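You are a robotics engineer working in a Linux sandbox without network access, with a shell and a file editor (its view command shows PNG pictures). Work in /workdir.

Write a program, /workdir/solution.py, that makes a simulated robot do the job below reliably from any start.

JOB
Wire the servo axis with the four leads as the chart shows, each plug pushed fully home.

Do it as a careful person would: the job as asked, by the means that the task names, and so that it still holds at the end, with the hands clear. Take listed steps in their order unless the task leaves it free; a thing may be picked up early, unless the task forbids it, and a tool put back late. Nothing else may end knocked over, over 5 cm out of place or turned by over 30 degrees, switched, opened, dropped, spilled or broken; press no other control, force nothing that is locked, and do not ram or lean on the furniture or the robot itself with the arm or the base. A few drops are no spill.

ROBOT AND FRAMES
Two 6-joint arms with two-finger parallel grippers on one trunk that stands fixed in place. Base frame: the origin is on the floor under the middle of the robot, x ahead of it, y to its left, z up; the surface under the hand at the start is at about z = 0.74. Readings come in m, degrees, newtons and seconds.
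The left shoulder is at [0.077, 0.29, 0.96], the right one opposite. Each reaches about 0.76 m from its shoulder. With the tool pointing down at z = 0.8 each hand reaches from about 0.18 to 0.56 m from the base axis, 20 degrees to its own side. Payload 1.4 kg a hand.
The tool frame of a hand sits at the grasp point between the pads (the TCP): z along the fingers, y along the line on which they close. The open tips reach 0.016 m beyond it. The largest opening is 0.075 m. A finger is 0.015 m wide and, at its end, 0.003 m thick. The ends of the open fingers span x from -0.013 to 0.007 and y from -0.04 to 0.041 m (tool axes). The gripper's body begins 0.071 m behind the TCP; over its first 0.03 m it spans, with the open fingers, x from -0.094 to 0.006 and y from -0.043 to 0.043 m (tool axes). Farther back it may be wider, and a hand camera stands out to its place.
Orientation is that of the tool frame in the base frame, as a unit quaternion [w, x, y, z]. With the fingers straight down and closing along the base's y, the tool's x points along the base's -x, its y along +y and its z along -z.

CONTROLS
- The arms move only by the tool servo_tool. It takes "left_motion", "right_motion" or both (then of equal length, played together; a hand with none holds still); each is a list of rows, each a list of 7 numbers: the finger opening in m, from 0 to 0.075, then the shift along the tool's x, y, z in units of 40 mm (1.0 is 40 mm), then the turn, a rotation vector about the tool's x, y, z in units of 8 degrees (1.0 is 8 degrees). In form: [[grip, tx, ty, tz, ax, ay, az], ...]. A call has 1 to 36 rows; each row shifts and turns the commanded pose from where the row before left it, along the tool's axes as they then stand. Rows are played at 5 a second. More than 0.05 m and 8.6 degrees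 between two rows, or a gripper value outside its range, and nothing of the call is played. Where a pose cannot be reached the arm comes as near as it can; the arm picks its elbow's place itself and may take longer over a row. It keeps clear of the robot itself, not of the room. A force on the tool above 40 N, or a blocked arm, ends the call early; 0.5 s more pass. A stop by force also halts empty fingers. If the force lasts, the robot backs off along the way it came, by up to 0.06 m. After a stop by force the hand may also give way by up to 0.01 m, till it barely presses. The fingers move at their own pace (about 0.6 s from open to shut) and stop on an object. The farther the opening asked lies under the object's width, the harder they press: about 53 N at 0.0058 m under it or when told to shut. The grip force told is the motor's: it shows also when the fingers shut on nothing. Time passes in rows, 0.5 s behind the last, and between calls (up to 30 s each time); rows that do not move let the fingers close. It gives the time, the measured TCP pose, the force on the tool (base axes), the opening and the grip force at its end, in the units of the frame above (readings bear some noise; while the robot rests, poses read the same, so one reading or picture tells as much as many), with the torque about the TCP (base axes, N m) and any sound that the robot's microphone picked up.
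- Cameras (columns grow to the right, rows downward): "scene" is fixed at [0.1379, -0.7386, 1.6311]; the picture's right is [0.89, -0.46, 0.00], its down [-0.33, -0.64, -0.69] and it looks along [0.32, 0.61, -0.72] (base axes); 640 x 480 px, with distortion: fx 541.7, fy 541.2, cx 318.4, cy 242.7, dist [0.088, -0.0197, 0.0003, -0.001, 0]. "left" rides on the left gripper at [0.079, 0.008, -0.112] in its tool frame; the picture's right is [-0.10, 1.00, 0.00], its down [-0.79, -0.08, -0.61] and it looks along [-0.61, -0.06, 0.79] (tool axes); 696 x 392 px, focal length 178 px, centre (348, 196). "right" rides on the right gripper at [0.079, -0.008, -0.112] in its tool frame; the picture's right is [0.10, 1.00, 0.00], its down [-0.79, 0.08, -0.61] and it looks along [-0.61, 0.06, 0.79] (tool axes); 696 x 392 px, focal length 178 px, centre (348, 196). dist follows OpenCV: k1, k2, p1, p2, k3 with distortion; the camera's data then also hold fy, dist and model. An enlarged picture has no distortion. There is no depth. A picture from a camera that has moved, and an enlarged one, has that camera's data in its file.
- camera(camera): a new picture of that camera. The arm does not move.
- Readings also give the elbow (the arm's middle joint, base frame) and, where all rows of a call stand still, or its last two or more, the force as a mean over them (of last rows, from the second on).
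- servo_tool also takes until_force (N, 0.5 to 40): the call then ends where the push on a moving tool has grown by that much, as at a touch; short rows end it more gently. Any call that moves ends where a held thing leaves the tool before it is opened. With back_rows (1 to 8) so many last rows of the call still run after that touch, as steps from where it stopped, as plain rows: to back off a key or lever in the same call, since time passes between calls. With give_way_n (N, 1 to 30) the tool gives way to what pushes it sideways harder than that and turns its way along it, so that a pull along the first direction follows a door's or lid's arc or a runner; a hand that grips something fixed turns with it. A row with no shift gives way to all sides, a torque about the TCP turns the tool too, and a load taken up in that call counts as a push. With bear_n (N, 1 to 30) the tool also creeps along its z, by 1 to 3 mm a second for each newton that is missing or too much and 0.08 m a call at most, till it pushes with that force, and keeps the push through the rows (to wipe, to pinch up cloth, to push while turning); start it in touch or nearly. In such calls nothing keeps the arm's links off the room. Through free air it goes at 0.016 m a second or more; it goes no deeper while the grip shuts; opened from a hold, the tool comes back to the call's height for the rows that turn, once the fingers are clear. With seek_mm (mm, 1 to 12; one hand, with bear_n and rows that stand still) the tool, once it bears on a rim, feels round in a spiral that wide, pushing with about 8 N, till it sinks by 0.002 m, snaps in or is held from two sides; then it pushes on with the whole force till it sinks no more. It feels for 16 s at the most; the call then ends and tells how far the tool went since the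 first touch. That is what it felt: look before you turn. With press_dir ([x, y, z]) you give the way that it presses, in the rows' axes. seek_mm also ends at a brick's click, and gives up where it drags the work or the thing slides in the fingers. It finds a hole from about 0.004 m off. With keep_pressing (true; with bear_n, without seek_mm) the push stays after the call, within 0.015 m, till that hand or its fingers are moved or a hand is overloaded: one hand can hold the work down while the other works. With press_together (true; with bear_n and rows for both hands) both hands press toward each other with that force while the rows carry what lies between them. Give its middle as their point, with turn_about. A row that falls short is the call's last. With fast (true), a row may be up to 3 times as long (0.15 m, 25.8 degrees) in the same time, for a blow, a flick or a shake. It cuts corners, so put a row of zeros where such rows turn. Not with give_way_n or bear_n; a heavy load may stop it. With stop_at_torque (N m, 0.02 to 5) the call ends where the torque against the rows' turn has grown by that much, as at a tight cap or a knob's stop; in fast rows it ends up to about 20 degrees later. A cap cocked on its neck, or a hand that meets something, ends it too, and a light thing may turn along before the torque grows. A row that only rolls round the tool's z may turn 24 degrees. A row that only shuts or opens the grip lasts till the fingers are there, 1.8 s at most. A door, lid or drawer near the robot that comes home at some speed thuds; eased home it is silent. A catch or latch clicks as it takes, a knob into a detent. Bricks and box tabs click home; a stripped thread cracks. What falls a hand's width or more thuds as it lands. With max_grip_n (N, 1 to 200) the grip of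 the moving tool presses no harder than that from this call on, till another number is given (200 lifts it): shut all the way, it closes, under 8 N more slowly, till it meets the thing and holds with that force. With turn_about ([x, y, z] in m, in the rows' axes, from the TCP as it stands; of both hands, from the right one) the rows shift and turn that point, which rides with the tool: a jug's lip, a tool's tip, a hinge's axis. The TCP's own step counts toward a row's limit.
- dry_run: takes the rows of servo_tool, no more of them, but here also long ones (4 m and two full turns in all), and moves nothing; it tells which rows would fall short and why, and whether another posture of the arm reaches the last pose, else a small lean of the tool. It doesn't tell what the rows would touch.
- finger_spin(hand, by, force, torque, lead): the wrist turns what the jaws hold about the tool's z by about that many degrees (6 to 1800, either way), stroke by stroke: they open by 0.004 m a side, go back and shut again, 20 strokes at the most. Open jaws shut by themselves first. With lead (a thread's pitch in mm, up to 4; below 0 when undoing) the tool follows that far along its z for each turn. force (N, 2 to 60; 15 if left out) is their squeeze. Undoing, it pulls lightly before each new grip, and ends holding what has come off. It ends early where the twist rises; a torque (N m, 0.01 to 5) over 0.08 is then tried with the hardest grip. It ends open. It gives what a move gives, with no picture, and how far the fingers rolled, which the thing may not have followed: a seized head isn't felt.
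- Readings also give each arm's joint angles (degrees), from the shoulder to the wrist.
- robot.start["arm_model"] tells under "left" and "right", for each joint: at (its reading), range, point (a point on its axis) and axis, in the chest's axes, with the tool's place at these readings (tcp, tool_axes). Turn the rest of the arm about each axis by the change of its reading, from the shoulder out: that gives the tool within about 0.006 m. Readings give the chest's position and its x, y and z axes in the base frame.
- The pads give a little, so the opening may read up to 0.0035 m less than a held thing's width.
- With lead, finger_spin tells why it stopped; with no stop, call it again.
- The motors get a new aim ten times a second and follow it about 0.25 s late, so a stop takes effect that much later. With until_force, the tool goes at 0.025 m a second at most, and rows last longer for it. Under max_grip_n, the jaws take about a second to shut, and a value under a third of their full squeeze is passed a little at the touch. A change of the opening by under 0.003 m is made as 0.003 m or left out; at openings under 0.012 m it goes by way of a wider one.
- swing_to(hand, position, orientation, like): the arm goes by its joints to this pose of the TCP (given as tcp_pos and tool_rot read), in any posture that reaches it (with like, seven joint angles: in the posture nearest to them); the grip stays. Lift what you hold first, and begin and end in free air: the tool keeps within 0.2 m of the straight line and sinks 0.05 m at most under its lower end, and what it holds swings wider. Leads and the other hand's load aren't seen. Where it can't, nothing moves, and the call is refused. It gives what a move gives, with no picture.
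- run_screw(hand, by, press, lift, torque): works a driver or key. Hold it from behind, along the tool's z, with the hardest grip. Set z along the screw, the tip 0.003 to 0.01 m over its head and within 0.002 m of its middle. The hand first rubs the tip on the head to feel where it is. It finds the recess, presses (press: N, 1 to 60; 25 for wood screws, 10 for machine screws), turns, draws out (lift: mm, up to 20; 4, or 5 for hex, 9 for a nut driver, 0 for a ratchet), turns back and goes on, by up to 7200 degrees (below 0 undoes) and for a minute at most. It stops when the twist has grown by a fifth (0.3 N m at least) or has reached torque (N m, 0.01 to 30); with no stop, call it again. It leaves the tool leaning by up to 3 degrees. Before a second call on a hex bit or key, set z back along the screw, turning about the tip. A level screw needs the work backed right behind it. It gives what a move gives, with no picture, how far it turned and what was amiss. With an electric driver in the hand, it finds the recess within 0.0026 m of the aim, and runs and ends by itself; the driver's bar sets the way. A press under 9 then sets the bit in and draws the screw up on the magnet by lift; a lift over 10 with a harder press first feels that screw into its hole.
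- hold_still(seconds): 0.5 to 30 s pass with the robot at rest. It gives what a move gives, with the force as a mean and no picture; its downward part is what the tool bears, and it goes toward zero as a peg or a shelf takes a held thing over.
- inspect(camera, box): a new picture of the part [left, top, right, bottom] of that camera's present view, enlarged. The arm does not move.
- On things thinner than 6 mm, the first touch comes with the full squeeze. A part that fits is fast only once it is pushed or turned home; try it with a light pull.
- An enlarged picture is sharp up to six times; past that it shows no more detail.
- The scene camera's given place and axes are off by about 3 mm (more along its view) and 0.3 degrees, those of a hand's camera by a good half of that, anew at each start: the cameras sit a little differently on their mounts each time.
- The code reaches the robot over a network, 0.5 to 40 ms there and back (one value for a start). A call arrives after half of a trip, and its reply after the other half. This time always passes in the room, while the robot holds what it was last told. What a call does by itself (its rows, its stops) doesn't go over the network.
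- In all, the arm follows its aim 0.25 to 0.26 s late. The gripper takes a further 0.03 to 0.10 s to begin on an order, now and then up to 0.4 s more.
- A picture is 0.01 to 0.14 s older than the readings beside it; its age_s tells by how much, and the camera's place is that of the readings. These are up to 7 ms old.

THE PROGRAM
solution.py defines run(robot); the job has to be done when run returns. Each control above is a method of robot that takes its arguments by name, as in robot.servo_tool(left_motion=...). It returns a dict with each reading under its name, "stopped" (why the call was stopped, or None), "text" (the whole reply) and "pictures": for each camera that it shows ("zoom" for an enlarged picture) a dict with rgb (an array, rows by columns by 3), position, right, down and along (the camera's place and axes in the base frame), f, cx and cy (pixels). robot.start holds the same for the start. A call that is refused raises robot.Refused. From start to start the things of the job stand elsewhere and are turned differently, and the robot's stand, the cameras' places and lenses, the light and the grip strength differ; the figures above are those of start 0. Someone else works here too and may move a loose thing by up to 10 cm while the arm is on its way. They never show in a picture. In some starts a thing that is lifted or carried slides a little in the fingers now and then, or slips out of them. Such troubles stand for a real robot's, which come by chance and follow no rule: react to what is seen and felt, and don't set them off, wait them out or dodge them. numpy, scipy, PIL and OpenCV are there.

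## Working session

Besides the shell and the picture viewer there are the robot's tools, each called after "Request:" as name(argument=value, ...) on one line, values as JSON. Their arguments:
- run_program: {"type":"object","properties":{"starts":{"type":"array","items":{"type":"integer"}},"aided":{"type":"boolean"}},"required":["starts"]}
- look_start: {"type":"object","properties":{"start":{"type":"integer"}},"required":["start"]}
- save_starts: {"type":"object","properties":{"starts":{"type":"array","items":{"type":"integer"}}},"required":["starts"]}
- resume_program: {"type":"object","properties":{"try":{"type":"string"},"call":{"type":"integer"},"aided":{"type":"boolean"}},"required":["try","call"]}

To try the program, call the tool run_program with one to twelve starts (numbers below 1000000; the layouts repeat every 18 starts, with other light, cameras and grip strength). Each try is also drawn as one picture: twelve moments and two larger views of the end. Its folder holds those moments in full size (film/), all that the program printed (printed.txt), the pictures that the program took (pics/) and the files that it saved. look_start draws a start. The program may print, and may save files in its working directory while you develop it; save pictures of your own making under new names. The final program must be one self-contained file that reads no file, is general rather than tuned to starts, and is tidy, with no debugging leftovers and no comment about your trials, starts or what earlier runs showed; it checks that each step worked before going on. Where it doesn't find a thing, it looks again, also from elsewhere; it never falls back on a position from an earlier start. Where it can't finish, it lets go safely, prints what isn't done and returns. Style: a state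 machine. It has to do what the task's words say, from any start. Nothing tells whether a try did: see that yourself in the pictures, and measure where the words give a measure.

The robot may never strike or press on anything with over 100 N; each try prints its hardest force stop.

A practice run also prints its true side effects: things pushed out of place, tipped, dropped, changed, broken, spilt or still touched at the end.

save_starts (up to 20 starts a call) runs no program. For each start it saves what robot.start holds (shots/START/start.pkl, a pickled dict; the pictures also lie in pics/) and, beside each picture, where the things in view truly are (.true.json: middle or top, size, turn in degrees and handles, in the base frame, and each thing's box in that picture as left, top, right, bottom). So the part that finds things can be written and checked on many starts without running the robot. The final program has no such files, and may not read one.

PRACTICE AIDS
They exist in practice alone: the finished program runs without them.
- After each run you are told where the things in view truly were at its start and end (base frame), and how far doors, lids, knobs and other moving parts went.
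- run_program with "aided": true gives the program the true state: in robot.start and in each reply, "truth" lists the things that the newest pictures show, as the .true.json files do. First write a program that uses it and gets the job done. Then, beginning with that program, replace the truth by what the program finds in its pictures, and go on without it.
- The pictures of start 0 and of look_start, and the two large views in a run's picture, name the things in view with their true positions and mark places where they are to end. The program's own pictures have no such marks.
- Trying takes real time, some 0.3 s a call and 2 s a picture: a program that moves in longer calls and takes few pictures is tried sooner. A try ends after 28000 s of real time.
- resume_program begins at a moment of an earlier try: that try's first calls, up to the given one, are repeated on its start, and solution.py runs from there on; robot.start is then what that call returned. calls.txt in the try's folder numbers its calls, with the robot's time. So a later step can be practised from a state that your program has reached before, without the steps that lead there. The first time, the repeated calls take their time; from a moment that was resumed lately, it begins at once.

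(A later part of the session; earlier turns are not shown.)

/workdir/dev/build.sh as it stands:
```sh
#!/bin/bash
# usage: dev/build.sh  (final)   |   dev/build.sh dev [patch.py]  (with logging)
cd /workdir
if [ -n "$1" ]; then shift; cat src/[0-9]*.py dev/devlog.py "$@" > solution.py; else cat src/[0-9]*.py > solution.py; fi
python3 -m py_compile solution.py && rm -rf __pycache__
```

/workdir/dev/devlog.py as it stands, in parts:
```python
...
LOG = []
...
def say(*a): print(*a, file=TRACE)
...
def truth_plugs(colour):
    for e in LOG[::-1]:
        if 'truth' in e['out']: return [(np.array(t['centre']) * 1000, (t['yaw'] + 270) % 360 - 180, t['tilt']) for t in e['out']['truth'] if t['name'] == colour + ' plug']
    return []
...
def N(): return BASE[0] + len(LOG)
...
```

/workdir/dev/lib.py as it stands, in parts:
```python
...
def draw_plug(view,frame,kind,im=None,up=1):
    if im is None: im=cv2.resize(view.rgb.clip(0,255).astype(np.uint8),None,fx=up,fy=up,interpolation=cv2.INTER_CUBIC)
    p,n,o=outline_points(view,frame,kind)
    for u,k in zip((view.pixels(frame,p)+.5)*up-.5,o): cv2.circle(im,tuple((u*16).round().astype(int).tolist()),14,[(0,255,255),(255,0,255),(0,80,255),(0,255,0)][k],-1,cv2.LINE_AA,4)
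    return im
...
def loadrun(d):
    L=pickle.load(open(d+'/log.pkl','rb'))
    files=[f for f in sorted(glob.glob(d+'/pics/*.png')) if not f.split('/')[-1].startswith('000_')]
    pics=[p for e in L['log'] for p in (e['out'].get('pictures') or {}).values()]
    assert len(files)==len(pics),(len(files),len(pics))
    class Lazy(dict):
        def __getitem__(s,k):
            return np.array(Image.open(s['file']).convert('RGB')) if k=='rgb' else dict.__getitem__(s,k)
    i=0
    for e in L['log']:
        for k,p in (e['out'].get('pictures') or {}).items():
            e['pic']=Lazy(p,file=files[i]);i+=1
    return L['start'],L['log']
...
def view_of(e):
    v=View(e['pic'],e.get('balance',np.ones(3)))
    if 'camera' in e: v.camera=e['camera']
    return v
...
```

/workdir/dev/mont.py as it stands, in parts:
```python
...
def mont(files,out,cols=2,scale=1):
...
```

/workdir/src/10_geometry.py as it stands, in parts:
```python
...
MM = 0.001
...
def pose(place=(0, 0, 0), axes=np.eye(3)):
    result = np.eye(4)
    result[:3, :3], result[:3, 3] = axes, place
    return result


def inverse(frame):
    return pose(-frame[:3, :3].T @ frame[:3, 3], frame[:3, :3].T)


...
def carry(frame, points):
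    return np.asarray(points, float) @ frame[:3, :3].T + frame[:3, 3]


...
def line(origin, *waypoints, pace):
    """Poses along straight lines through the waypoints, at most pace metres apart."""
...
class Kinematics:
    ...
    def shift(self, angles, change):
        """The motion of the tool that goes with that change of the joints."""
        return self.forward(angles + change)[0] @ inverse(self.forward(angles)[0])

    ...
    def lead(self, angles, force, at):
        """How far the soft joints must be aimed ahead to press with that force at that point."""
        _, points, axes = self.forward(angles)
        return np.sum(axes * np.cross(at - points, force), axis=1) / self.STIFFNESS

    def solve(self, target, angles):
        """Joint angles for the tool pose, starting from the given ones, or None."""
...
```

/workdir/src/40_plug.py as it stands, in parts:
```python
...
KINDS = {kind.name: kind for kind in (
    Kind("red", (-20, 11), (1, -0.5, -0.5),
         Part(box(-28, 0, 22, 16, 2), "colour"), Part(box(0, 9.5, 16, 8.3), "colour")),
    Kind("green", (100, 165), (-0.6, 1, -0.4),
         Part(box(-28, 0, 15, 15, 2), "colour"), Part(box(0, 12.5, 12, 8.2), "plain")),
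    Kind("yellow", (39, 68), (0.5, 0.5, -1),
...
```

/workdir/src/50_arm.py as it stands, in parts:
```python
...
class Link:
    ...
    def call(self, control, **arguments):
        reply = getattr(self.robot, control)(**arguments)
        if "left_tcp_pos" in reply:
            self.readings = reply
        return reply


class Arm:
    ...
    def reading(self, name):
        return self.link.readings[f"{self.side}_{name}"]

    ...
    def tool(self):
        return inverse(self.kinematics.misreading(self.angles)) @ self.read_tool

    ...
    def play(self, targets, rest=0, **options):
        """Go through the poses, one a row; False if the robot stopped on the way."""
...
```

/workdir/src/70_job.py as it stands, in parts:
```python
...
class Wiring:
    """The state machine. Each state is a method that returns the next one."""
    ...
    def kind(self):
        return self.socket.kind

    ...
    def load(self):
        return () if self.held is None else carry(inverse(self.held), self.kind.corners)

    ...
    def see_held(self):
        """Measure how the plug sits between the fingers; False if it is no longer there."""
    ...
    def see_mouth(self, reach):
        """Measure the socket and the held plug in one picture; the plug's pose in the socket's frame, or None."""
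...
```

```bash
cd /workdir
cat > dev/x2.py <<'E'
RESUME=('021_start0',47)
def tp(self): 
    return [(t[0],t[2]) for t in truth_plugs(self.kind.name) if t[0][2]>770]
def align(self):
    arm,nose=self.arm,self.kind.nose
    self.see_held(); self.see_mouth(15)
    kin=arm.kinematics
    def nosepos(): return carry(inverse(self.mouth)@arm.tool@inverse(self.held),[nose,0,0])*1000
    def F(): return self.mouth[:3,:3].T@arm.reading('wrist_force'), np.array(arm.reading('wrist_torque'))*100
    def loaded(t,q,f):
        return kin.shift(q,kin.lead(q,self.mouth[:3,:3]@np.array(f,float),(t@inverse(self.held))[:3,3]))@t
    bias=np.zeros(3)
    for k in range(6):
        axis=self.mouth[:3,0]
        t=self.mouth@pose(bias+[-nose+.002,0,0])@self.held
        q=kin.solve(t,arm.posture)
        poses=[pose(-axis*s)@t for s in np.arange(.015,-.0001,-.003)]
        if k: 
            arm.play([loaded(t0,q,[f,0,0]) for f in (3,0)])
        arm.play(line(arm.aim,poses[0],pace=.008)+poses+[t]); t0=t
        p=nosepos(); say('peck',k,'bias',bias*1000,'nose',p,'F',*F())
        arm.play([loaded(t,q,[f,0,0]) for f in (1.5,3,4.5,6,6,6)])
        say('  6N',nosepos(),'F',*F())
        self.see_mouth(3); p2=nosepos()
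        if p2[0]>1.5: break
        bias[1:]-=p[1:]*MM*(1 if k==0 else .6)
    for f in (8,10,12,14,16,18):
        d=nosepos()[0]
        t=self.mouth@pose([-nose+d*MM,0,0])@self.held; q=kin.solve(t,arm.angles)
        ok=arm.play([loaded(t,q,[f,0,0])]*6)
        say(f,'N',nosepos(),'F',*F(),ok); self.see_mouth(3); self.see_held(); say('   ',nosepos(),tp(self))
        if not ok: break
        ok=arm.play([loaded(t,q,[f,0,0])]*12)
        say(f,'N later',nosepos(),'F',*F(),ok)
        ok=arm.play([loaded(t,q,[f,1.5*np.cos(a),2.5*np.sin(a)]) for a in np.arange(12)*np.pi/3]+[loaded(t,q,[f,0,0])]*2)
        say(f,'N wiggled',nosepos(),'F',*F(),ok); self.see_mouth(3); self.see_held(); say('   ',nosepos(),tp(self))
        if not ok or any('heard' in e['out'] for e in LOG): break
    return None
Wiring.align=align
E
dev/build.sh dev dev/x2.py
```

```text
(no output)
```

Request:
resume_program(try="021_start0", call=47, aided=true)

```text
start 0: the program ran to its end; ended at 128 s after 33 calls; force stops 0; side effects: rig yellow lead a is still touched; picture: runs/022_start0/film.png
truly, at the start (base frame, m): red power lead middle [0.58, 0.233, 0.754]; green network lead middle [0.396, 0.279, 0.743]; green plug middle [0.375, 0.391, 0.747], turned -13.0 degrees; green plug middle [0.463, 0.371, 0.747], turned -13.0 degrees; yellow encoder lead middle [0.437, -0.272, 0.744]; yellow plug middle [0.4, -0.351, 0.747], turned 171.0 degrees; yellow plug middle [0.468, -0.384, 0.747], turned 171.0 degrees; orange motor lead middle [0.659, -0.407, 0.745]; orange plug middle [0.601, -0.471, 0.75], turned 143.0 degrees; orange plug middle [0.673, -0.525, 0.75], turned 143.0 degrees
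truly, at the end (base frame, m): red power lead middle [0.58, 0.233, 0.754]; green network lead middle [0.396, 0.279, 0.743]; green plug middle [0.375, 0.391, 0.747], turned -13.0 degrees; green plug middle [0.463, 0.371, 0.747], turned -13.0 degrees; yellow encoder lead middle [0.378, -0.22, 0.76]; yellow plug middle [0.462, -0.225, 0.785], turned -90.0 degrees; yellow plug middle [0.453, -0.288, 0.747], turned -160.0 degrees; orange motor lead middle [0.659, -0.407, 0.745]; orange plug middle [0.601, -0.471, 0.75], turned 143.0 degrees; orange plug middle [0.673, -0.525, 0.75], turned 143.0 degrees; wiring chart middle [0.761, -0.155, 0.873], turned -90.0 degrees
done 0 real 83s setbacks 0
```

```bash
cd /workdir; cat $(ls -d runs/* | tail -1)/trace.txt | cut -c1-200
```

```text
resumed align drift 0.00019999999999997797
   held 48 True tip [-24.5   0.5  -1.3] tilt/yaw/lean [45.   0.7  0. ] w 0.0251
   mouth 49 [-25.4   3.2   1.1] [ 1.3 -0.   0. ] true [array([ 428., -223.,  786.])]
peck 0 bias [0. 0. 0.] nose [0.5 0.1 0. ] F [-2.6 -1.3  2.2] [ 2.  4. -1.]
  6N [ 4.5 -0.6  1.6] F [-2.5  1.  -2.6] [-4. 14.  1.]
   mouth 52 [2.5 0.8 0.4] [0.1 0.2 0. ] true [array([ 456., -224.,  785.])]
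8 N [4.  0.5 0.7] F [-7.6 -0.2 -1.4] [3. 4. 3.] True
   mouth 54 [3.6 0.7 0.3] [0.1 0.3 0. ] true [array([ 457., -225.,  785.])]
   held 55 True tip [-23.3   0.6  -1.5] tilt/yaw/lean [45.4  1.9  0.4] w 0.0251
    [ 2.4 -0.   0.4] [(array([ 457., -225.,  785.]), 89)]
8 N later [ 2.6 -0.   0.3] F [-8.4 -0.6 -0.8] [3. 3. 1.] True
8 N wiggled [2.7 0.  0.5] F [-6.1  0.4 -1.6] [1. 8. 3.] True
   mouth 58 [ 2.7 -0.1  0.4] [-1.1 -0.2 -0.2] true [array([ 457., -225.,  785.])]
   held 59 True tip [-23.3   0.6  -1.5] tilt/yaw/lean [45.5  1.8  0.4] w 0.0249
    [ 2.7 -0.   0.4] [(array([ 457., -225.,  785.]), 89)]
10 N [ 4.5 -0.1  0.6] F [-8.3  0.1  0.3] [ 2. 12. -1.] True
   mouth 61 [ 3.9 -0.1  0.4] [-0.   0.   0.1] true [array([ 458., -225.,  785.])]
   held 62 True tip [-23.3   0.6  -1.5] tilt/yaw/lean [45.4  1.7  0.4] w 0.0249
    [ 3.9 -0.   0.4] [(array([ 458., -225.,  785.]), 89)]
10 N later [ 3.9 -0.1  0.5] F [-9.2  0.3  0.1] [ 6. 10. -3.] True
10 N wiggled [ 3.9 -0.1  0.6] F [-6.7  0.6 -3.4] [-1. 22.  0.] True
   mouth 65 [ 4.1 -0.1  0.4] [0.1 0.1 0.1] true [array([ 458., -225.,  785.])]
   held 66 True tip [-23.2   0.5  -1.6] tilt/yaw/lean [45.6  1.7  0.5] w 0.0249
    [ 3.9 -0.1  0.4] [(array([ 458., -225.,  785.]), 90)]
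12 N [4.6 0.  0.6] F [-13.4  -0.6   0.7] [ 3.  6. -3.] True
   mouth 68 [ 4.2 -0.1  0.4] [ 0.   0.1 -0.3] true [array([ 459., -225.,  785.])]
   held 69 True tip [-23.    0.6  -1.6] tilt/yaw/lean [45.6  1.7  0.5] w 0.0249
    [ 4.  -0.1  0.4] [(array([ 459., -225.,  785.]), 90)]
12 N later [ 4.1 -0.2  0.4] F [-12.5  -0.1   1.5] [ 4.  0. -2.] True
12 N wiggled [ 4.5 -0.2  0.6] F [-12.3  -0.4  -0.4] [-1.  0. -4.] True
   mouth 72 [ 4.4 -0.2  0.4] [-0.  -0.2 -0.4] true [array([ 459., -225.,  785.])]
   held 73 True tip [-23.    0.5  -1.6] tilt/yaw/lean [45.6  1.6  0.5] w 0.0249
    [ 4.4 -0.1  0.4] [(array([ 459., -225.,  785.]), 89)]
14 N [ 5.3 -0.2  0.4] F [-15.1   0.1   0.5] [ 2. -5.  1.] True
   mouth 75 [ 4.8 -0.2  0.4] [-0.  -0.2 -0.1] true [array([ 459., -225.,  785.])]
   held 76 True tip [-23.1   0.5  -1.6] tilt/yaw/lean [45.6  1.6  0.5] w 0.0249
    [ 4.9 -0.1  0.4] [(array([ 459., -225.,  785.]), 89)]
14 N later [ 5.  -0.1  0.3] F [-15.5  -1.3   0.4] [ 0. -1. -2.] True
      ! 78 stopped in row 14 (right hand): the arm was blocked; the commanded pose is now the measured one ['heard: snap', 'stopped in row 14 (right hand): the arm was blocked; the commanded pose is n
14 N wiggled [ 4.2  0.3 -2.1] F [-0.8  1.   0.8] [-2.  1.  4.] False
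   mouth 79 [ 7.6 -0.1  0.4] [-0.1 -0.   0.2] true [array([ 462., -225.,  785.])]
   held 80 True tip [-23.1   0.5  -1.5] tilt/yaw/lean [45.6  1.3  0.5] w 0.0249
    [7.6 0.1 0.3] [(array([ 462., -225.,  785.]), 89)]
```

```bash
cd /workdir
grep -v "None \['stops so far: [0-9]*'\]" runs/020_start0/trace.txt | sed -n '/^RELEASE/,$p' | grep -vE "^   (mouth|press)|^(PUSH|BACK_OFF|CHOOSE)" | sed -e 's/array(\[//g' -e 's/\])//g' -e 's/ real=.*//' -e 's/tilt.yaw.lean//' -e 's/  */ /g' | cut -c1-150 | head -135
```

```text
RELEASE motor ENC call 78 t=118
FIND drive ENC call 81 t=121
 plug 84 [ 446.9 -299.3 746.6] [-78.7 -0.7 -1.1] true [( 442., -297., 747., -79.0, 90)]
 grasp (42, 24, 0, False, 18) False true [( 460., -225., 786., 0.0, 86), ( 442., -297., 747., -79.0, 90)]
REACH drive ENC call 84 t=124
 plug 86 [ 446.1 -298.4 747.6] [-78.9 0.2 -0.2] true [( 442., -297., 747., -79.0, 90)]
GRIP drive ENC call 87 t=131
 SETBACK wrong width
LET_GO drive ENC call 88 t=133
FIND drive ENC call 90 t=136
 plug 93 [ 465.4 -298.3 748. ] [-68.7 -0.9 -0.3] true [( 461., -296., 747., -69.0, 90)]
 SETBACK no grasp
 grasp None None true [( 460., -225., 786., 0.0, 87), ( 461., -296., 747., -69.0, 90)]
FIND drive ENC call 93 t=140
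 plug 96 [ 465.9 -298.4 748.5] [-68.9 -0.6 -0.3] true [( 461., -296., 747., -69.0, 90)]
 SETBACK no grasp
 grasp None None true [( 460., -225., 786., 0.0, 87), ( 461., -296., 747., -69.0, 90)]
FIND drive ENC call 96 t=142
 plug 99 [ 465.7 -298.2 748.1] [-68.8 -0.8 -0.3] true [( 461., -296., 747., -69.0, 90)]
 SETBACK no grasp
 grasp None None true [( 460., -225., 786., 0.0, 87), ( 461., -296., 747., -69.0, 90)]
FIND drive ENC call 99 t=144
 plug 102 [ 465.9 -298. 748.2] [-68.9 -0.6 -0.4] true [( 461., -296., 747., -69.0, 90)]
 SETBACK no grasp
 grasp None None true [( 460., -225., 786., 0.0, 87), ( 461., -296., 747., -69.0, 90)]
FIND motor MOTOR call 102 t=146
 plug 105 [ 609.1 -475.1 747.2] [-126. -0.4 -2.1] true [( 601., -471., 750., -127.0, 90)]
 plug 106 [ 678.2 -527.4 749.6] [-135.9 5.1 -6.1] true [( 673., -525., 750., -127.0, 90)]
 grasp (42, 24, 14, False, 18) False true [( 601., -471., 750., -127.0, 90), ( 673., -525., 750., -127.0, 90)]
REACH motor MOTOR call 106 t=149
 plug 108 None true [( 601., -471., 750., -127.0, 90)]
 SETBACK plug gone
FIND motor MOTOR call 108 t=156
 plug 111 [ 607. -474.4 751. ] [-131.1 4.4 -8.3] true [( 601., -471., 750., -127.0, 90)]
 plug 112 [ 681.1 -529.1 750.2] [-132.8 4. -1.4] true [( 673., -525., 750., -127.0, 90)]
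 grasp (-20, 12, 0, False, 18) False true [( 601., -471., 750., -127.0, 90), ( 673., -525., 750., -127.0, 90)]
REACH motor MOTOR call 112 t=160
 plug 114 [ 605.5 -474.1 752.4] [-126.9 0.2 -5.5] true [( 601., -471., 750., -127.0, 90)]
GRIP motor MOTOR call 117 t=172
 held 120 True tip [-18.9 0.3 -7.7] [-27.3 0.6 -0.3] w 0.0182
DRAW_OUT motor MOTOR call 120 t=175
PUT_DOWN motor MOTOR call 121 t=179
 held 122 True tip [-18.4 0.3 -6. ] [-23.9 0.5 -0.5] w 0.0182
LET_GO motor MOTOR call 124 t=184
FIND motor MOTOR call 126 t=187
 plug 129 [ 391.5 -378.7 750. ] [-60.8 1.2 0.6] true [( 387., -378., 750., -60.0, 90)]
 plug 130 [ 444.4 -378.8 747.3] [-84. 1.5 0.7] true [( 437., -378., 750., -83.0, 90)]
 grasp (46, 0, 0, False, 18) False true [( 387., -378., 750., -60.0, 90), ( 437., -378., 750., -83.0, 90)]
REACH motor MOTOR call 130 t=191
 plug 132 [ 389.2 -378.4 750.7] [-60.7 -0.2 5.5] true [( 387., -378., 750., -60.0, 90)]
GRIP motor MOTOR call 133 t=197
 held 136 True tip [-22.3 -0.4 -2.4] [45.5 3.3 -0.1] w 0.0184
DRAW_OUT motor MOTOR call 136 t=200
CARRY_OVER motor MOTOR call 136 t=200
ALIGN motor MOTOR call 137 t=204
 held 138 True tip [-16.9 0.5 -3.1] [46.1 0.8 0.1] w 0.0184
 SETBACK plug slid
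PUT_DOWN motor MOTOR call 138 t=204
 held 139 True tip [-16.7 0.5 -3.2] [46.2 0.7 0.3] w 0.0184
LET_GO motor MOTOR call 141 t=210
FIND motor MOTOR call 143 t=213
 plug 146 [ 395.4 -378.1 749.3] [-60. 1.1 -1.7] true [( 391., -376., 750., -59.0, 90)]
 plug 147 [ 441.7 -363.5 746.4] [-83.9 -0.1 -1.2] true [( 434., -362., 750., -84.0, 90)]
 grasp (46, 0, 0, False, 18) False true [( 391., -376., 750., -59.0, 90), ( 434., -362., 750., -84.0, 90)]
REACH motor MOTOR call 147 t=216
 plug 149 [ 393.2 -376.1 751. ] [-59.5 -0. -6.7] true [( 391., -376., 750., -59.0, 90)]
GRIP motor MOTOR call 151 t=223
 held 154 True tip [-21.6 -0.1 -2.1] [38.2 1.6 -0.1] w 0.0182
DRAW_OUT motor MOTOR call 154 t=226
CARRY_OVER motor MOTOR call 154 t=226
ALIGN motor MOTOR call 155 t=230
 held 156 True tip [-16.8 0.3 -4.2] [46.3 0.7 -0.2] w 0.0182
 SETBACK plug slid
PUT_DOWN motor MOTOR call 156 t=230
 held 157 True tip [-19.1 0.4 -3.8] [45.8 -0.3 -0.3] w 0.0182
LET_GO motor MOTOR call 159 t=236
FIND motor MOTOR call 161 t=239
 plug 164 [ 393.8 -377.4 749.8] [-59.4 0.8 -3.6] true [( 390., -376., 750., -58.0, 90)]
 plug 165 [ 442.4 -357.4 746.8] [-80.7 -0.1 4.4] true [( 436., -356., 750., -80.0, 90)]
 grasp (46, 0, 0, False, 18) False true [( 390., -376., 750., -58.0, 90), ( 436., -356., 750., -80.0, 90)]
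REACH motor MOTOR call 165 t=242
 plug 167 [ 392.9 -375.4 750.5] [-58.8 0. -7.5] true [( 390., -376., 750., -58.0, 90)]
GRIP motor MOTOR call 169 t=249
 held 172 False tip [-19.5 0. -3.2] [46. -0. 0.] w 0.0184
 SETBACK not in hand
LET_GO motor MOTOR call 172 t=252
FIND motor MOTOR call 174 t=255
 plug 177 [ 379.6 -376.6 750.3] [-61.6 1.2 -4.8] true [( 376., -375., 750., -61.0, 90)]
 plug 178 [ 442.4 -358. 748.2] [-78.8 1.5 -2.2] true [( 436., -356., 750., -77.0, 90)]
 grasp (46, 0, 0, False, 18) False true [( 376., -375., 750., -61.0, 90), ( 436., -356., 750., -77.0, 90)]
REACH motor MOTOR call 178 t=258
 plug 180 [ 378. -375.1 750.7] [-61.3 0.1 -5.9] true [( 376., -375., 750., -61.0, 90)]
GRIP motor MOTOR call 182 t=265
 held 185 True tip [-21.3 -0.5 -4.3] [46.6 3.6 -0.3] w 0.0184
DRAW_OUT motor MOTOR call 185 t=268
CARRY_OVER motor MOTOR call 185 t=268
ALIGN motor MOTOR call 186 t=273
 held 187 True tip [-19.1 0.4 -4.4] [46. -0.2 -0.5] w 0.0184
 SETBACK plug slid
PUT_DOWN motor MOTOR call 187 t=273
 held 188 True tip [-18.7 0.5 -4.5] [46.1 -0.4 -0.5] w 0.0184
LET_GO motor MOTOR call 190 t=279
FIND drive MOTOR call 192 t=281
 plug 195 [ 394.8 -378.4 749.8] [-59.6 1.1 -4.3] true [( 390., -377., 750., -58.0, 90)]
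 plug 196 [ 448.5 -351.8 746.4] [-77.5 0.5 -0.7] true [( 441., -350., 750., -77.0, 90)]
 grasp (46, 0, 0, False, 18) False true [( 390., -377., 750., -58.0, 90), ( 441., -350., 750., -77.0, 90)]
REACH drive MOTOR call 196 t=285
 plug 198 [ 392.5 -377.7 750.7] [-59. -0.1 -7.6] true [( 390., -377., 750., -58.0, 90)]
GRIP drive MOTOR call 199 t=291
 held 202 True tip [-20.4 -0. -2.6] [45.4 1.9 -0.1] w 0.0184
DRAW_OUT drive MOTOR call 202 t=294
CARRY_OVER drive MOTOR call 202 t=294
ALIGN drive MOTOR call 203 t=298
 held 204 True tip [-23.1 -0.6 -2.2] [45.5 3.5 -0.2] w 0.0184
 held 227 True tip [-19.8 0.2 -1.9] [51.6 1. -0.6] w 0.0184
 SETBACK not home
ALIGN drive MOTOR call 231 t=329
 held 232 True tip [-19.8 0.2 -2. ] [50.9 0.6 -0.4] w 0.0184
 SETBACK not home
ALIGN drive MOTOR call 277 t=375
 held 278 True tip [-18.4 0.3 -2. ] [54.2 -1. -0.4] w 0.0182
 SETBACK not home
ALIGN drive MOTOR call 300 t=401
 held 301 True tip [-17.6 0.3 -2.1] [54.2 -1.7 -0.3] w 0.0182
 SETBACK not home
ALIGN drive MOTOR call 331 t=428
 held 332 True tip [-17.6 0.3 -2.1] [53.9 -2.6 -0.4] w 0.0182
 SETBACK not home
PUT_DOWN drive MOTOR call 351 t=446
 held 352 True tip [-17.6 0.2 -2.1] [53.7 -3.1 -0.2] w 0.0182
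LET_GO drive MOTOR call 352 t=446
FIND controller NET call 355 t=452
 plug 358 [380.1 392.2 745.2] [76.5 1. -2.9] true [(375., 391., 747., 77.0, 90)]
 plug 359 [468.9 372.9 743.3] [76.7 1.6 -1. ] true [(463., 371., 747., 77.0, 90)]
 grasp (46, 0, 0, False, 18) False true [(375., 391., 747., 77.0, 90), (463., 371., 747., 77.0, 90)]
```

View /workdir/runs/020_start0/film.png

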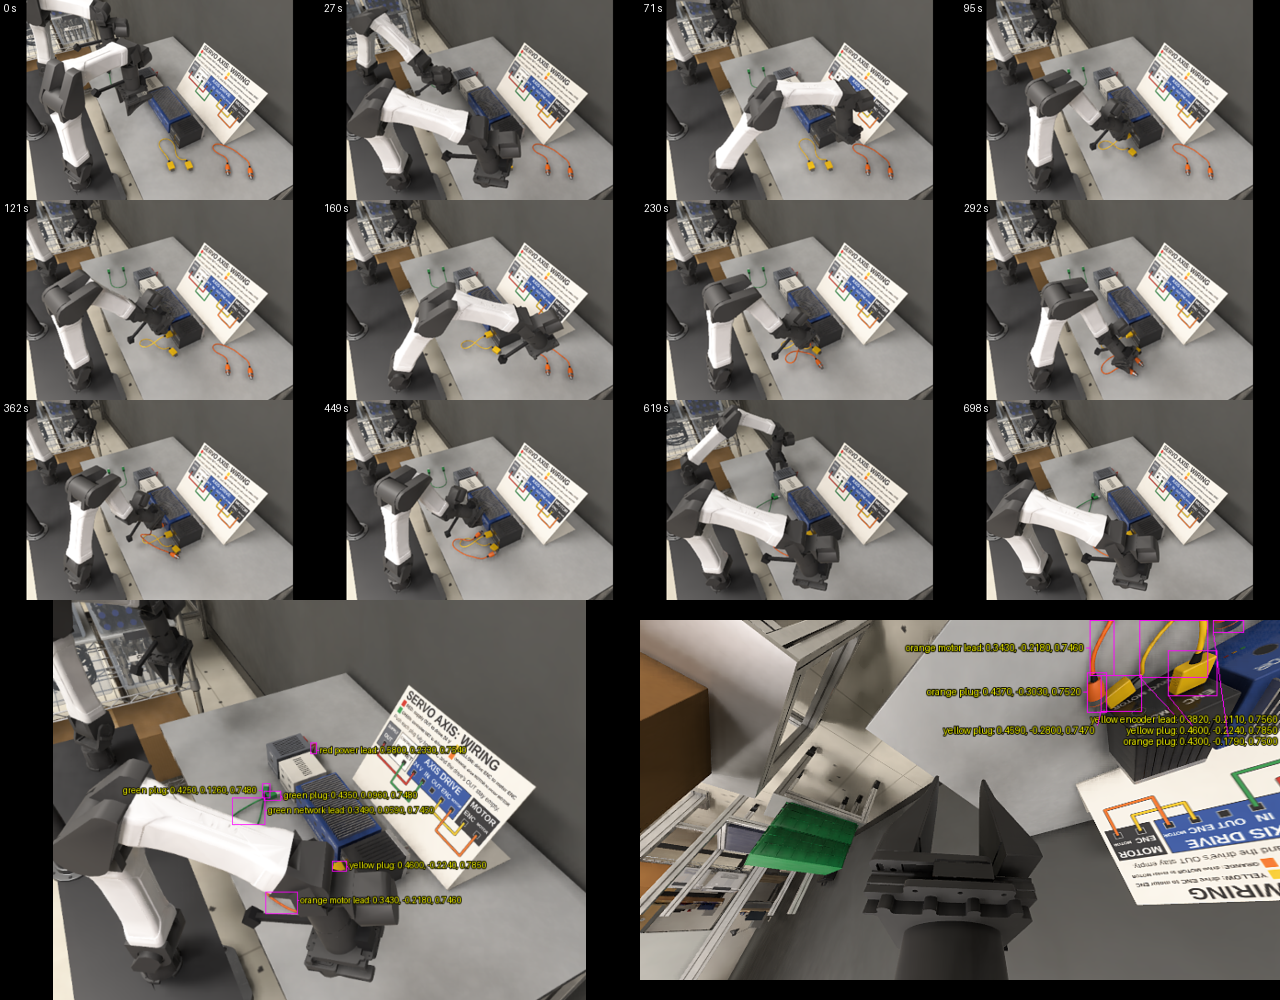

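```bash
cd /workdir
grep -v "None \['stops so far: [0-9]*'\]" runs/020_start0/trace.txt | sed -n '/^REACH controller NET/,$p' | grep -vE "^   (press)|^(PUSH|BACK_OFF|CHOOSE)" | sed -e 's/array(\[//g' -e 's/\])//g' -e 's/ real=.*//' -e 's/tilt.yaw.lean//' -e 's/  */ /g' | cut -c1-130 | head -92; cat dev/mont.py
```

```text
REACH controller NET call 359 t=456
 plug 361 [380.7 390.9 746.1] [77.4 -0.1 -0.1] true [(375., 391., 747., 77.0, 90)]
GRIP controller NET call 363 t=462
 held 366 True tip [-19.7 -0.6 -0.8] [45.7 -0.3 0.1] w 0.0139
DRAW_OUT controller NET call 366 t=465
CARRY_OVER controller NET call 366 t=465
ALIGN controller NET call 367 t=471
 held 368 True tip [-17. -0.7 -1.4] [45.8 -0.6 -0. ] w 0.0139
 mouth 369 [-28.8 0.4 0.5] [ 0.4 -0. 0.3] true [426., 72., 785.]
 held 376 True tip [-17. -0.8 -1.4] [46. -1.1 0. ] w 0.0139
 mouth 376 [-4.4 -0. -1.1] [ 0.4 -0.6 0.2] true [450., 72., 784.]
 mouth 381 [-3.1 0.6 -1.7] [-0.1 -0. 0.1] true [451., 73., 783.]
 held 387 False tip [-17. -0.8 -1.4] [46. -1.1 0. ] w 0.0139
 mouth 387 None true [452., 73., 785.]
 SETBACK mouth not seen
ALIGN controller NET call 388 t=486
 held 389 True tip [-16.8 -0.8 -1.4] [45.9 -1. -0.3] w 0.0139
 held 391 True tip [-16.8 -0.8 -1.4] [45.9 -0.8 -0.2] w 0.0139
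 mouth 391 [-19.3 -0.1 -0. ] [-0.4 -0.4 0.2] true [435., 72., 785.]
 mouth 397 [-3.5 0.5 -1.7] [0.1 0.3 0.1] true [451., 72., 783.]
 held 403 False tip [-16.8 -0.8 -1.4] [45.9 -0.8 -0.2] w 0.0139
 mouth 403 None true [451., 71., 785.]
 SETBACK mouth not seen
ALIGN controller NET call 404 t=496
 held 405 True tip [-16.8 -0.7 -1.4] [45.9 -0.6 0. ] w 0.0139
 held 407 False tip [-16.8 -0.7 -1.4] [45.9 -0.6 0. ] w 0.0139
 mouth 407 None true [434., 73., 782.]
 SETBACK mouth not seen
ALIGN controller NET call 408 t=498
 held 409 False tip [-16.8 -0.7 -1.4] [45.9 -0.6 0. ] w 0.0139
 SETBACK plug lost
LET_GO controller NET call 409 t=498
FIND controller NET call 411 t=501
 plug 414 None true [(418., 93., 748., 12.0, 86)]
 plug 419 [425.1 89.7 743.7] [12.5 -4.1 0.3] true [(418., 93., 748., 12.0, 86)]
 plug 420 [425.2 89.6 743.6] [12.6 -4.1 0.2] true [(408., 131., 748., 67.0, 91)]
 grasp (46, 0, 0, False, 18) False true [(418., 93., 748., 12.0, 86), (408., 131., 748., 67.0, 91)]
REACH controller NET call 420 t=512
 plug 422 [423.7 92.1 747.7] [12.1 -4.9 -0.1] true [(418., 93., 748., 12.0, 86)]
GRIP controller NET call 426 t=521
 held 429 False tip [-19.5 0. -0.7] [46. -0. 0.] w 0.0139
 SETBACK not in hand
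PUT_DOWN controller NET call 429 t=524
 held 430 False tip [-19.5 0. -0.7] [46. -0. 0.] w 0.0139
LET_GO controller NET call 430 t=524
FIND drive IN call 432 t=527
 plug 435 [414.1 125.9 743.9] [72.6 1.5 -0.4] true [(405., 126., 748., 72.0, 90)]
 plug 436 [433.8 93.6 743.8] [11.7 -4.9 0.1] true [(425., 94., 748., 12.0, 84)]
 grasp (46, 0, 0, False, 10) False true [(425., 94., 748., 12.0, 84), (405., 126., 748., 72.0, 90)]
REACH drive IN call 436 t=529
 plug 438 [412.3 124.7 746.5] [72. 0.5 0.2] true [(425., 94., 748., 12.0, 84)]
 plug 440 [411. 124.4 745.8] [71.6 0.5 0.6] true [(405., 126., 748., 72.0, 90)]
GRIP drive IN call 442 t=540
 held 445 False tip [-19.5 0. 6.3] [46. -0. 0.] w 0.0143
 SETBACK not in hand
LET_GO drive IN call 445 t=542
FIND drive IN call 447 t=545
 plug 450 [412.1 132.5 744. ] [69.2 1.3 -0.1] true [(420., 107., 748., 17.0, 84)]
 grasp (46, 0, -14, False, 18) False true [(420., 107., 748., 17.0, 84), (404., 132., 747., 68.0, 90)]
REACH drive IN call 450 t=549
 plug 452 [408.7 132.3 746.4] [68.1 0.2 1.1] true [(404., 132., 747., 68.0, 90)]
 SETBACK fingers did not get down
FIND drive IN call 455 t=558
 plug 458 [411.3 133. 744.2] [69.2 1.1 -0.2] true [(419., 107., 748., 16.0, 84)]
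 grasp (42, 0, -14, False, 18) False true [(419., 107., 748., 16.0, 84), (403., 133., 747., 69.0, 90)]
REACH drive IN call 458 t=561
 plug 460 [408.6 133.4 746.1] [68.3 0.1 0.5] true [(403., 133., 747., 69.0, 90)]
 SETBACK fingers did not get down
FIND drive IN call 463 t=569
 plug 466 [411.8 134. 744.7] [69.7 1.2 -0.5] true [(404., 134., 747., 69.0, 90)]
 plug 467 [430.5 107.4 742.7] [15.2 -5.1 0.4] true [(420., 108., 748., 15.0, 84)]
 grasp (46, 24, -28, False, 18) False true [(420., 108., 748., 15.0, 84), (404., 134., 747., 69.0, 90)]
REACH drive IN call 467 t=572
 plug 469 [410.5 133.5 746.8] [69.4 0.4 0.4] true [(420., 108., 748., 15.0, 84)]
 plug 471 [409.9 133.9 745.6] [68.9 0.2 0.1] true [(404., 134., 747., 69.0, 90)]
GRIP drive IN call 473 t=584
 SETBACK wrong width
LET_GO drive IN call 474 t=586
FIND drive IN call 476 t=588
 plug 479 [444.6 94.6 743.2] [ 4.4 -5.3 0.4] true [(435., 96., 748., 4.0, 84)]
 plug 480 [434.2 125.3 743.6] [58.2 1.3 0.5] true [(425., 126., 748., 57.0, 90)]
 grasp (42, -24, 0, False, 18) False true [(435., 96., 748., 4.0, 84), (425., 126., 748., 57.0, 90)]
REACH drive IN call 480 t=592
 plug 482 None true [(425., 126., 748., 57.0, 90)]
 SETBACK plug gone
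FIND supply OUT call 482 t=597
 plug 485 [535.6 278.8 740.3] [87.6 -3.1 -3.6] true [(521., 274., 748., 91.0, 90)]
 plug 486 None true [(611., 275., 748., 91.0, 90)]
 plug 489 [617.9 275.1 746.3] [90.5 -0.3 0. ] true [(611., 275., 748., 91.0, 90)]
 grasp (10, 0, 0, False, 18) False true [(521., 274., 748., 91.0, 90), (611., 275., 748., 91.0, 90)]
REACH supply OUT call 489 t=606
 plug 491 None true [(521., 274., 748., 91.0, 90)]
import sys
from PIL import Image, ImageDraw
def mont(files,out,cols=2,scale=1):
    ims=[Image.open(f).convert('RGB') if isinstance(f,str) else Image.fromarray(f) for f in files]
    if scale!=1: ims=[i.resize((int(i.width*scale),int(i.height*scale)),Image.LANCZOS) for i in ims]
    w=max(i.width for i in ims);h=max(i.height for i in ims)
    M=Image.new('RGB',(w*cols,h*((len(ims)+cols-1)//cols)))
    for k,i in enumerate(ims):
        M.paste(i,(w*(k%cols),h*(k//cols)))
        if isinstance(files[k],str): ImageDraw.Draw(M).text((w*(k%cols)+3,h*(k//cols)+3),files[k].split('/')[-1],fill=(255,0,255))
    M.save(out)
if __name__=='__main__':
    mont(sys.argv[3:],'/workdir/v/m.png',int(sys.argv[1]),float(sys.argv[2]))
```

```bash
cd /workdir/dev; cat > t_show.py <<'E'
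from lib import *
# usage: t_show.py run cols scale call[:colour]...
d=sys.argv[1]; d=d if '/' in d else '/workdir/runs/'+d
start,log=loadrun(d); base=pickle.load(open(d+'/log.pkl','rb')).get('base',0); ims=[]
for a in sys.argv[4:]:
    e=log[int(a.split(':')[0])-1-base]; v=view_of(e); im=v.rgb.clip(0,255).astype(np.uint8).copy()
    if e.get('plug') is not None and not a.endswith(':'): im=draw_plug(v,inverse(v.camera)@e['plug'],KINDS[e['notes']['colour']],im)
    s=float(sys.argv[3]); im=cv2.resize(im,None,fx=s,fy=s,interpolation=cv2.INTER_AREA)
    cv2.putText(im,a+' '+str(e['notes'].get('state')),(4,16),0,.5,(255,0,255),1); ims.append(im)
mont(ims,'/workdir/v/m.png',int(sys.argv[2]))
E
python3 t_show.py 020_start0 3 .7 366 387 409 429 445 482 491 108 485 136 138 172; python3 -c "
from PIL import Image; print(Image.open('/workdir/v/m.png').size)"
```

```text
(1461, 1096)
```

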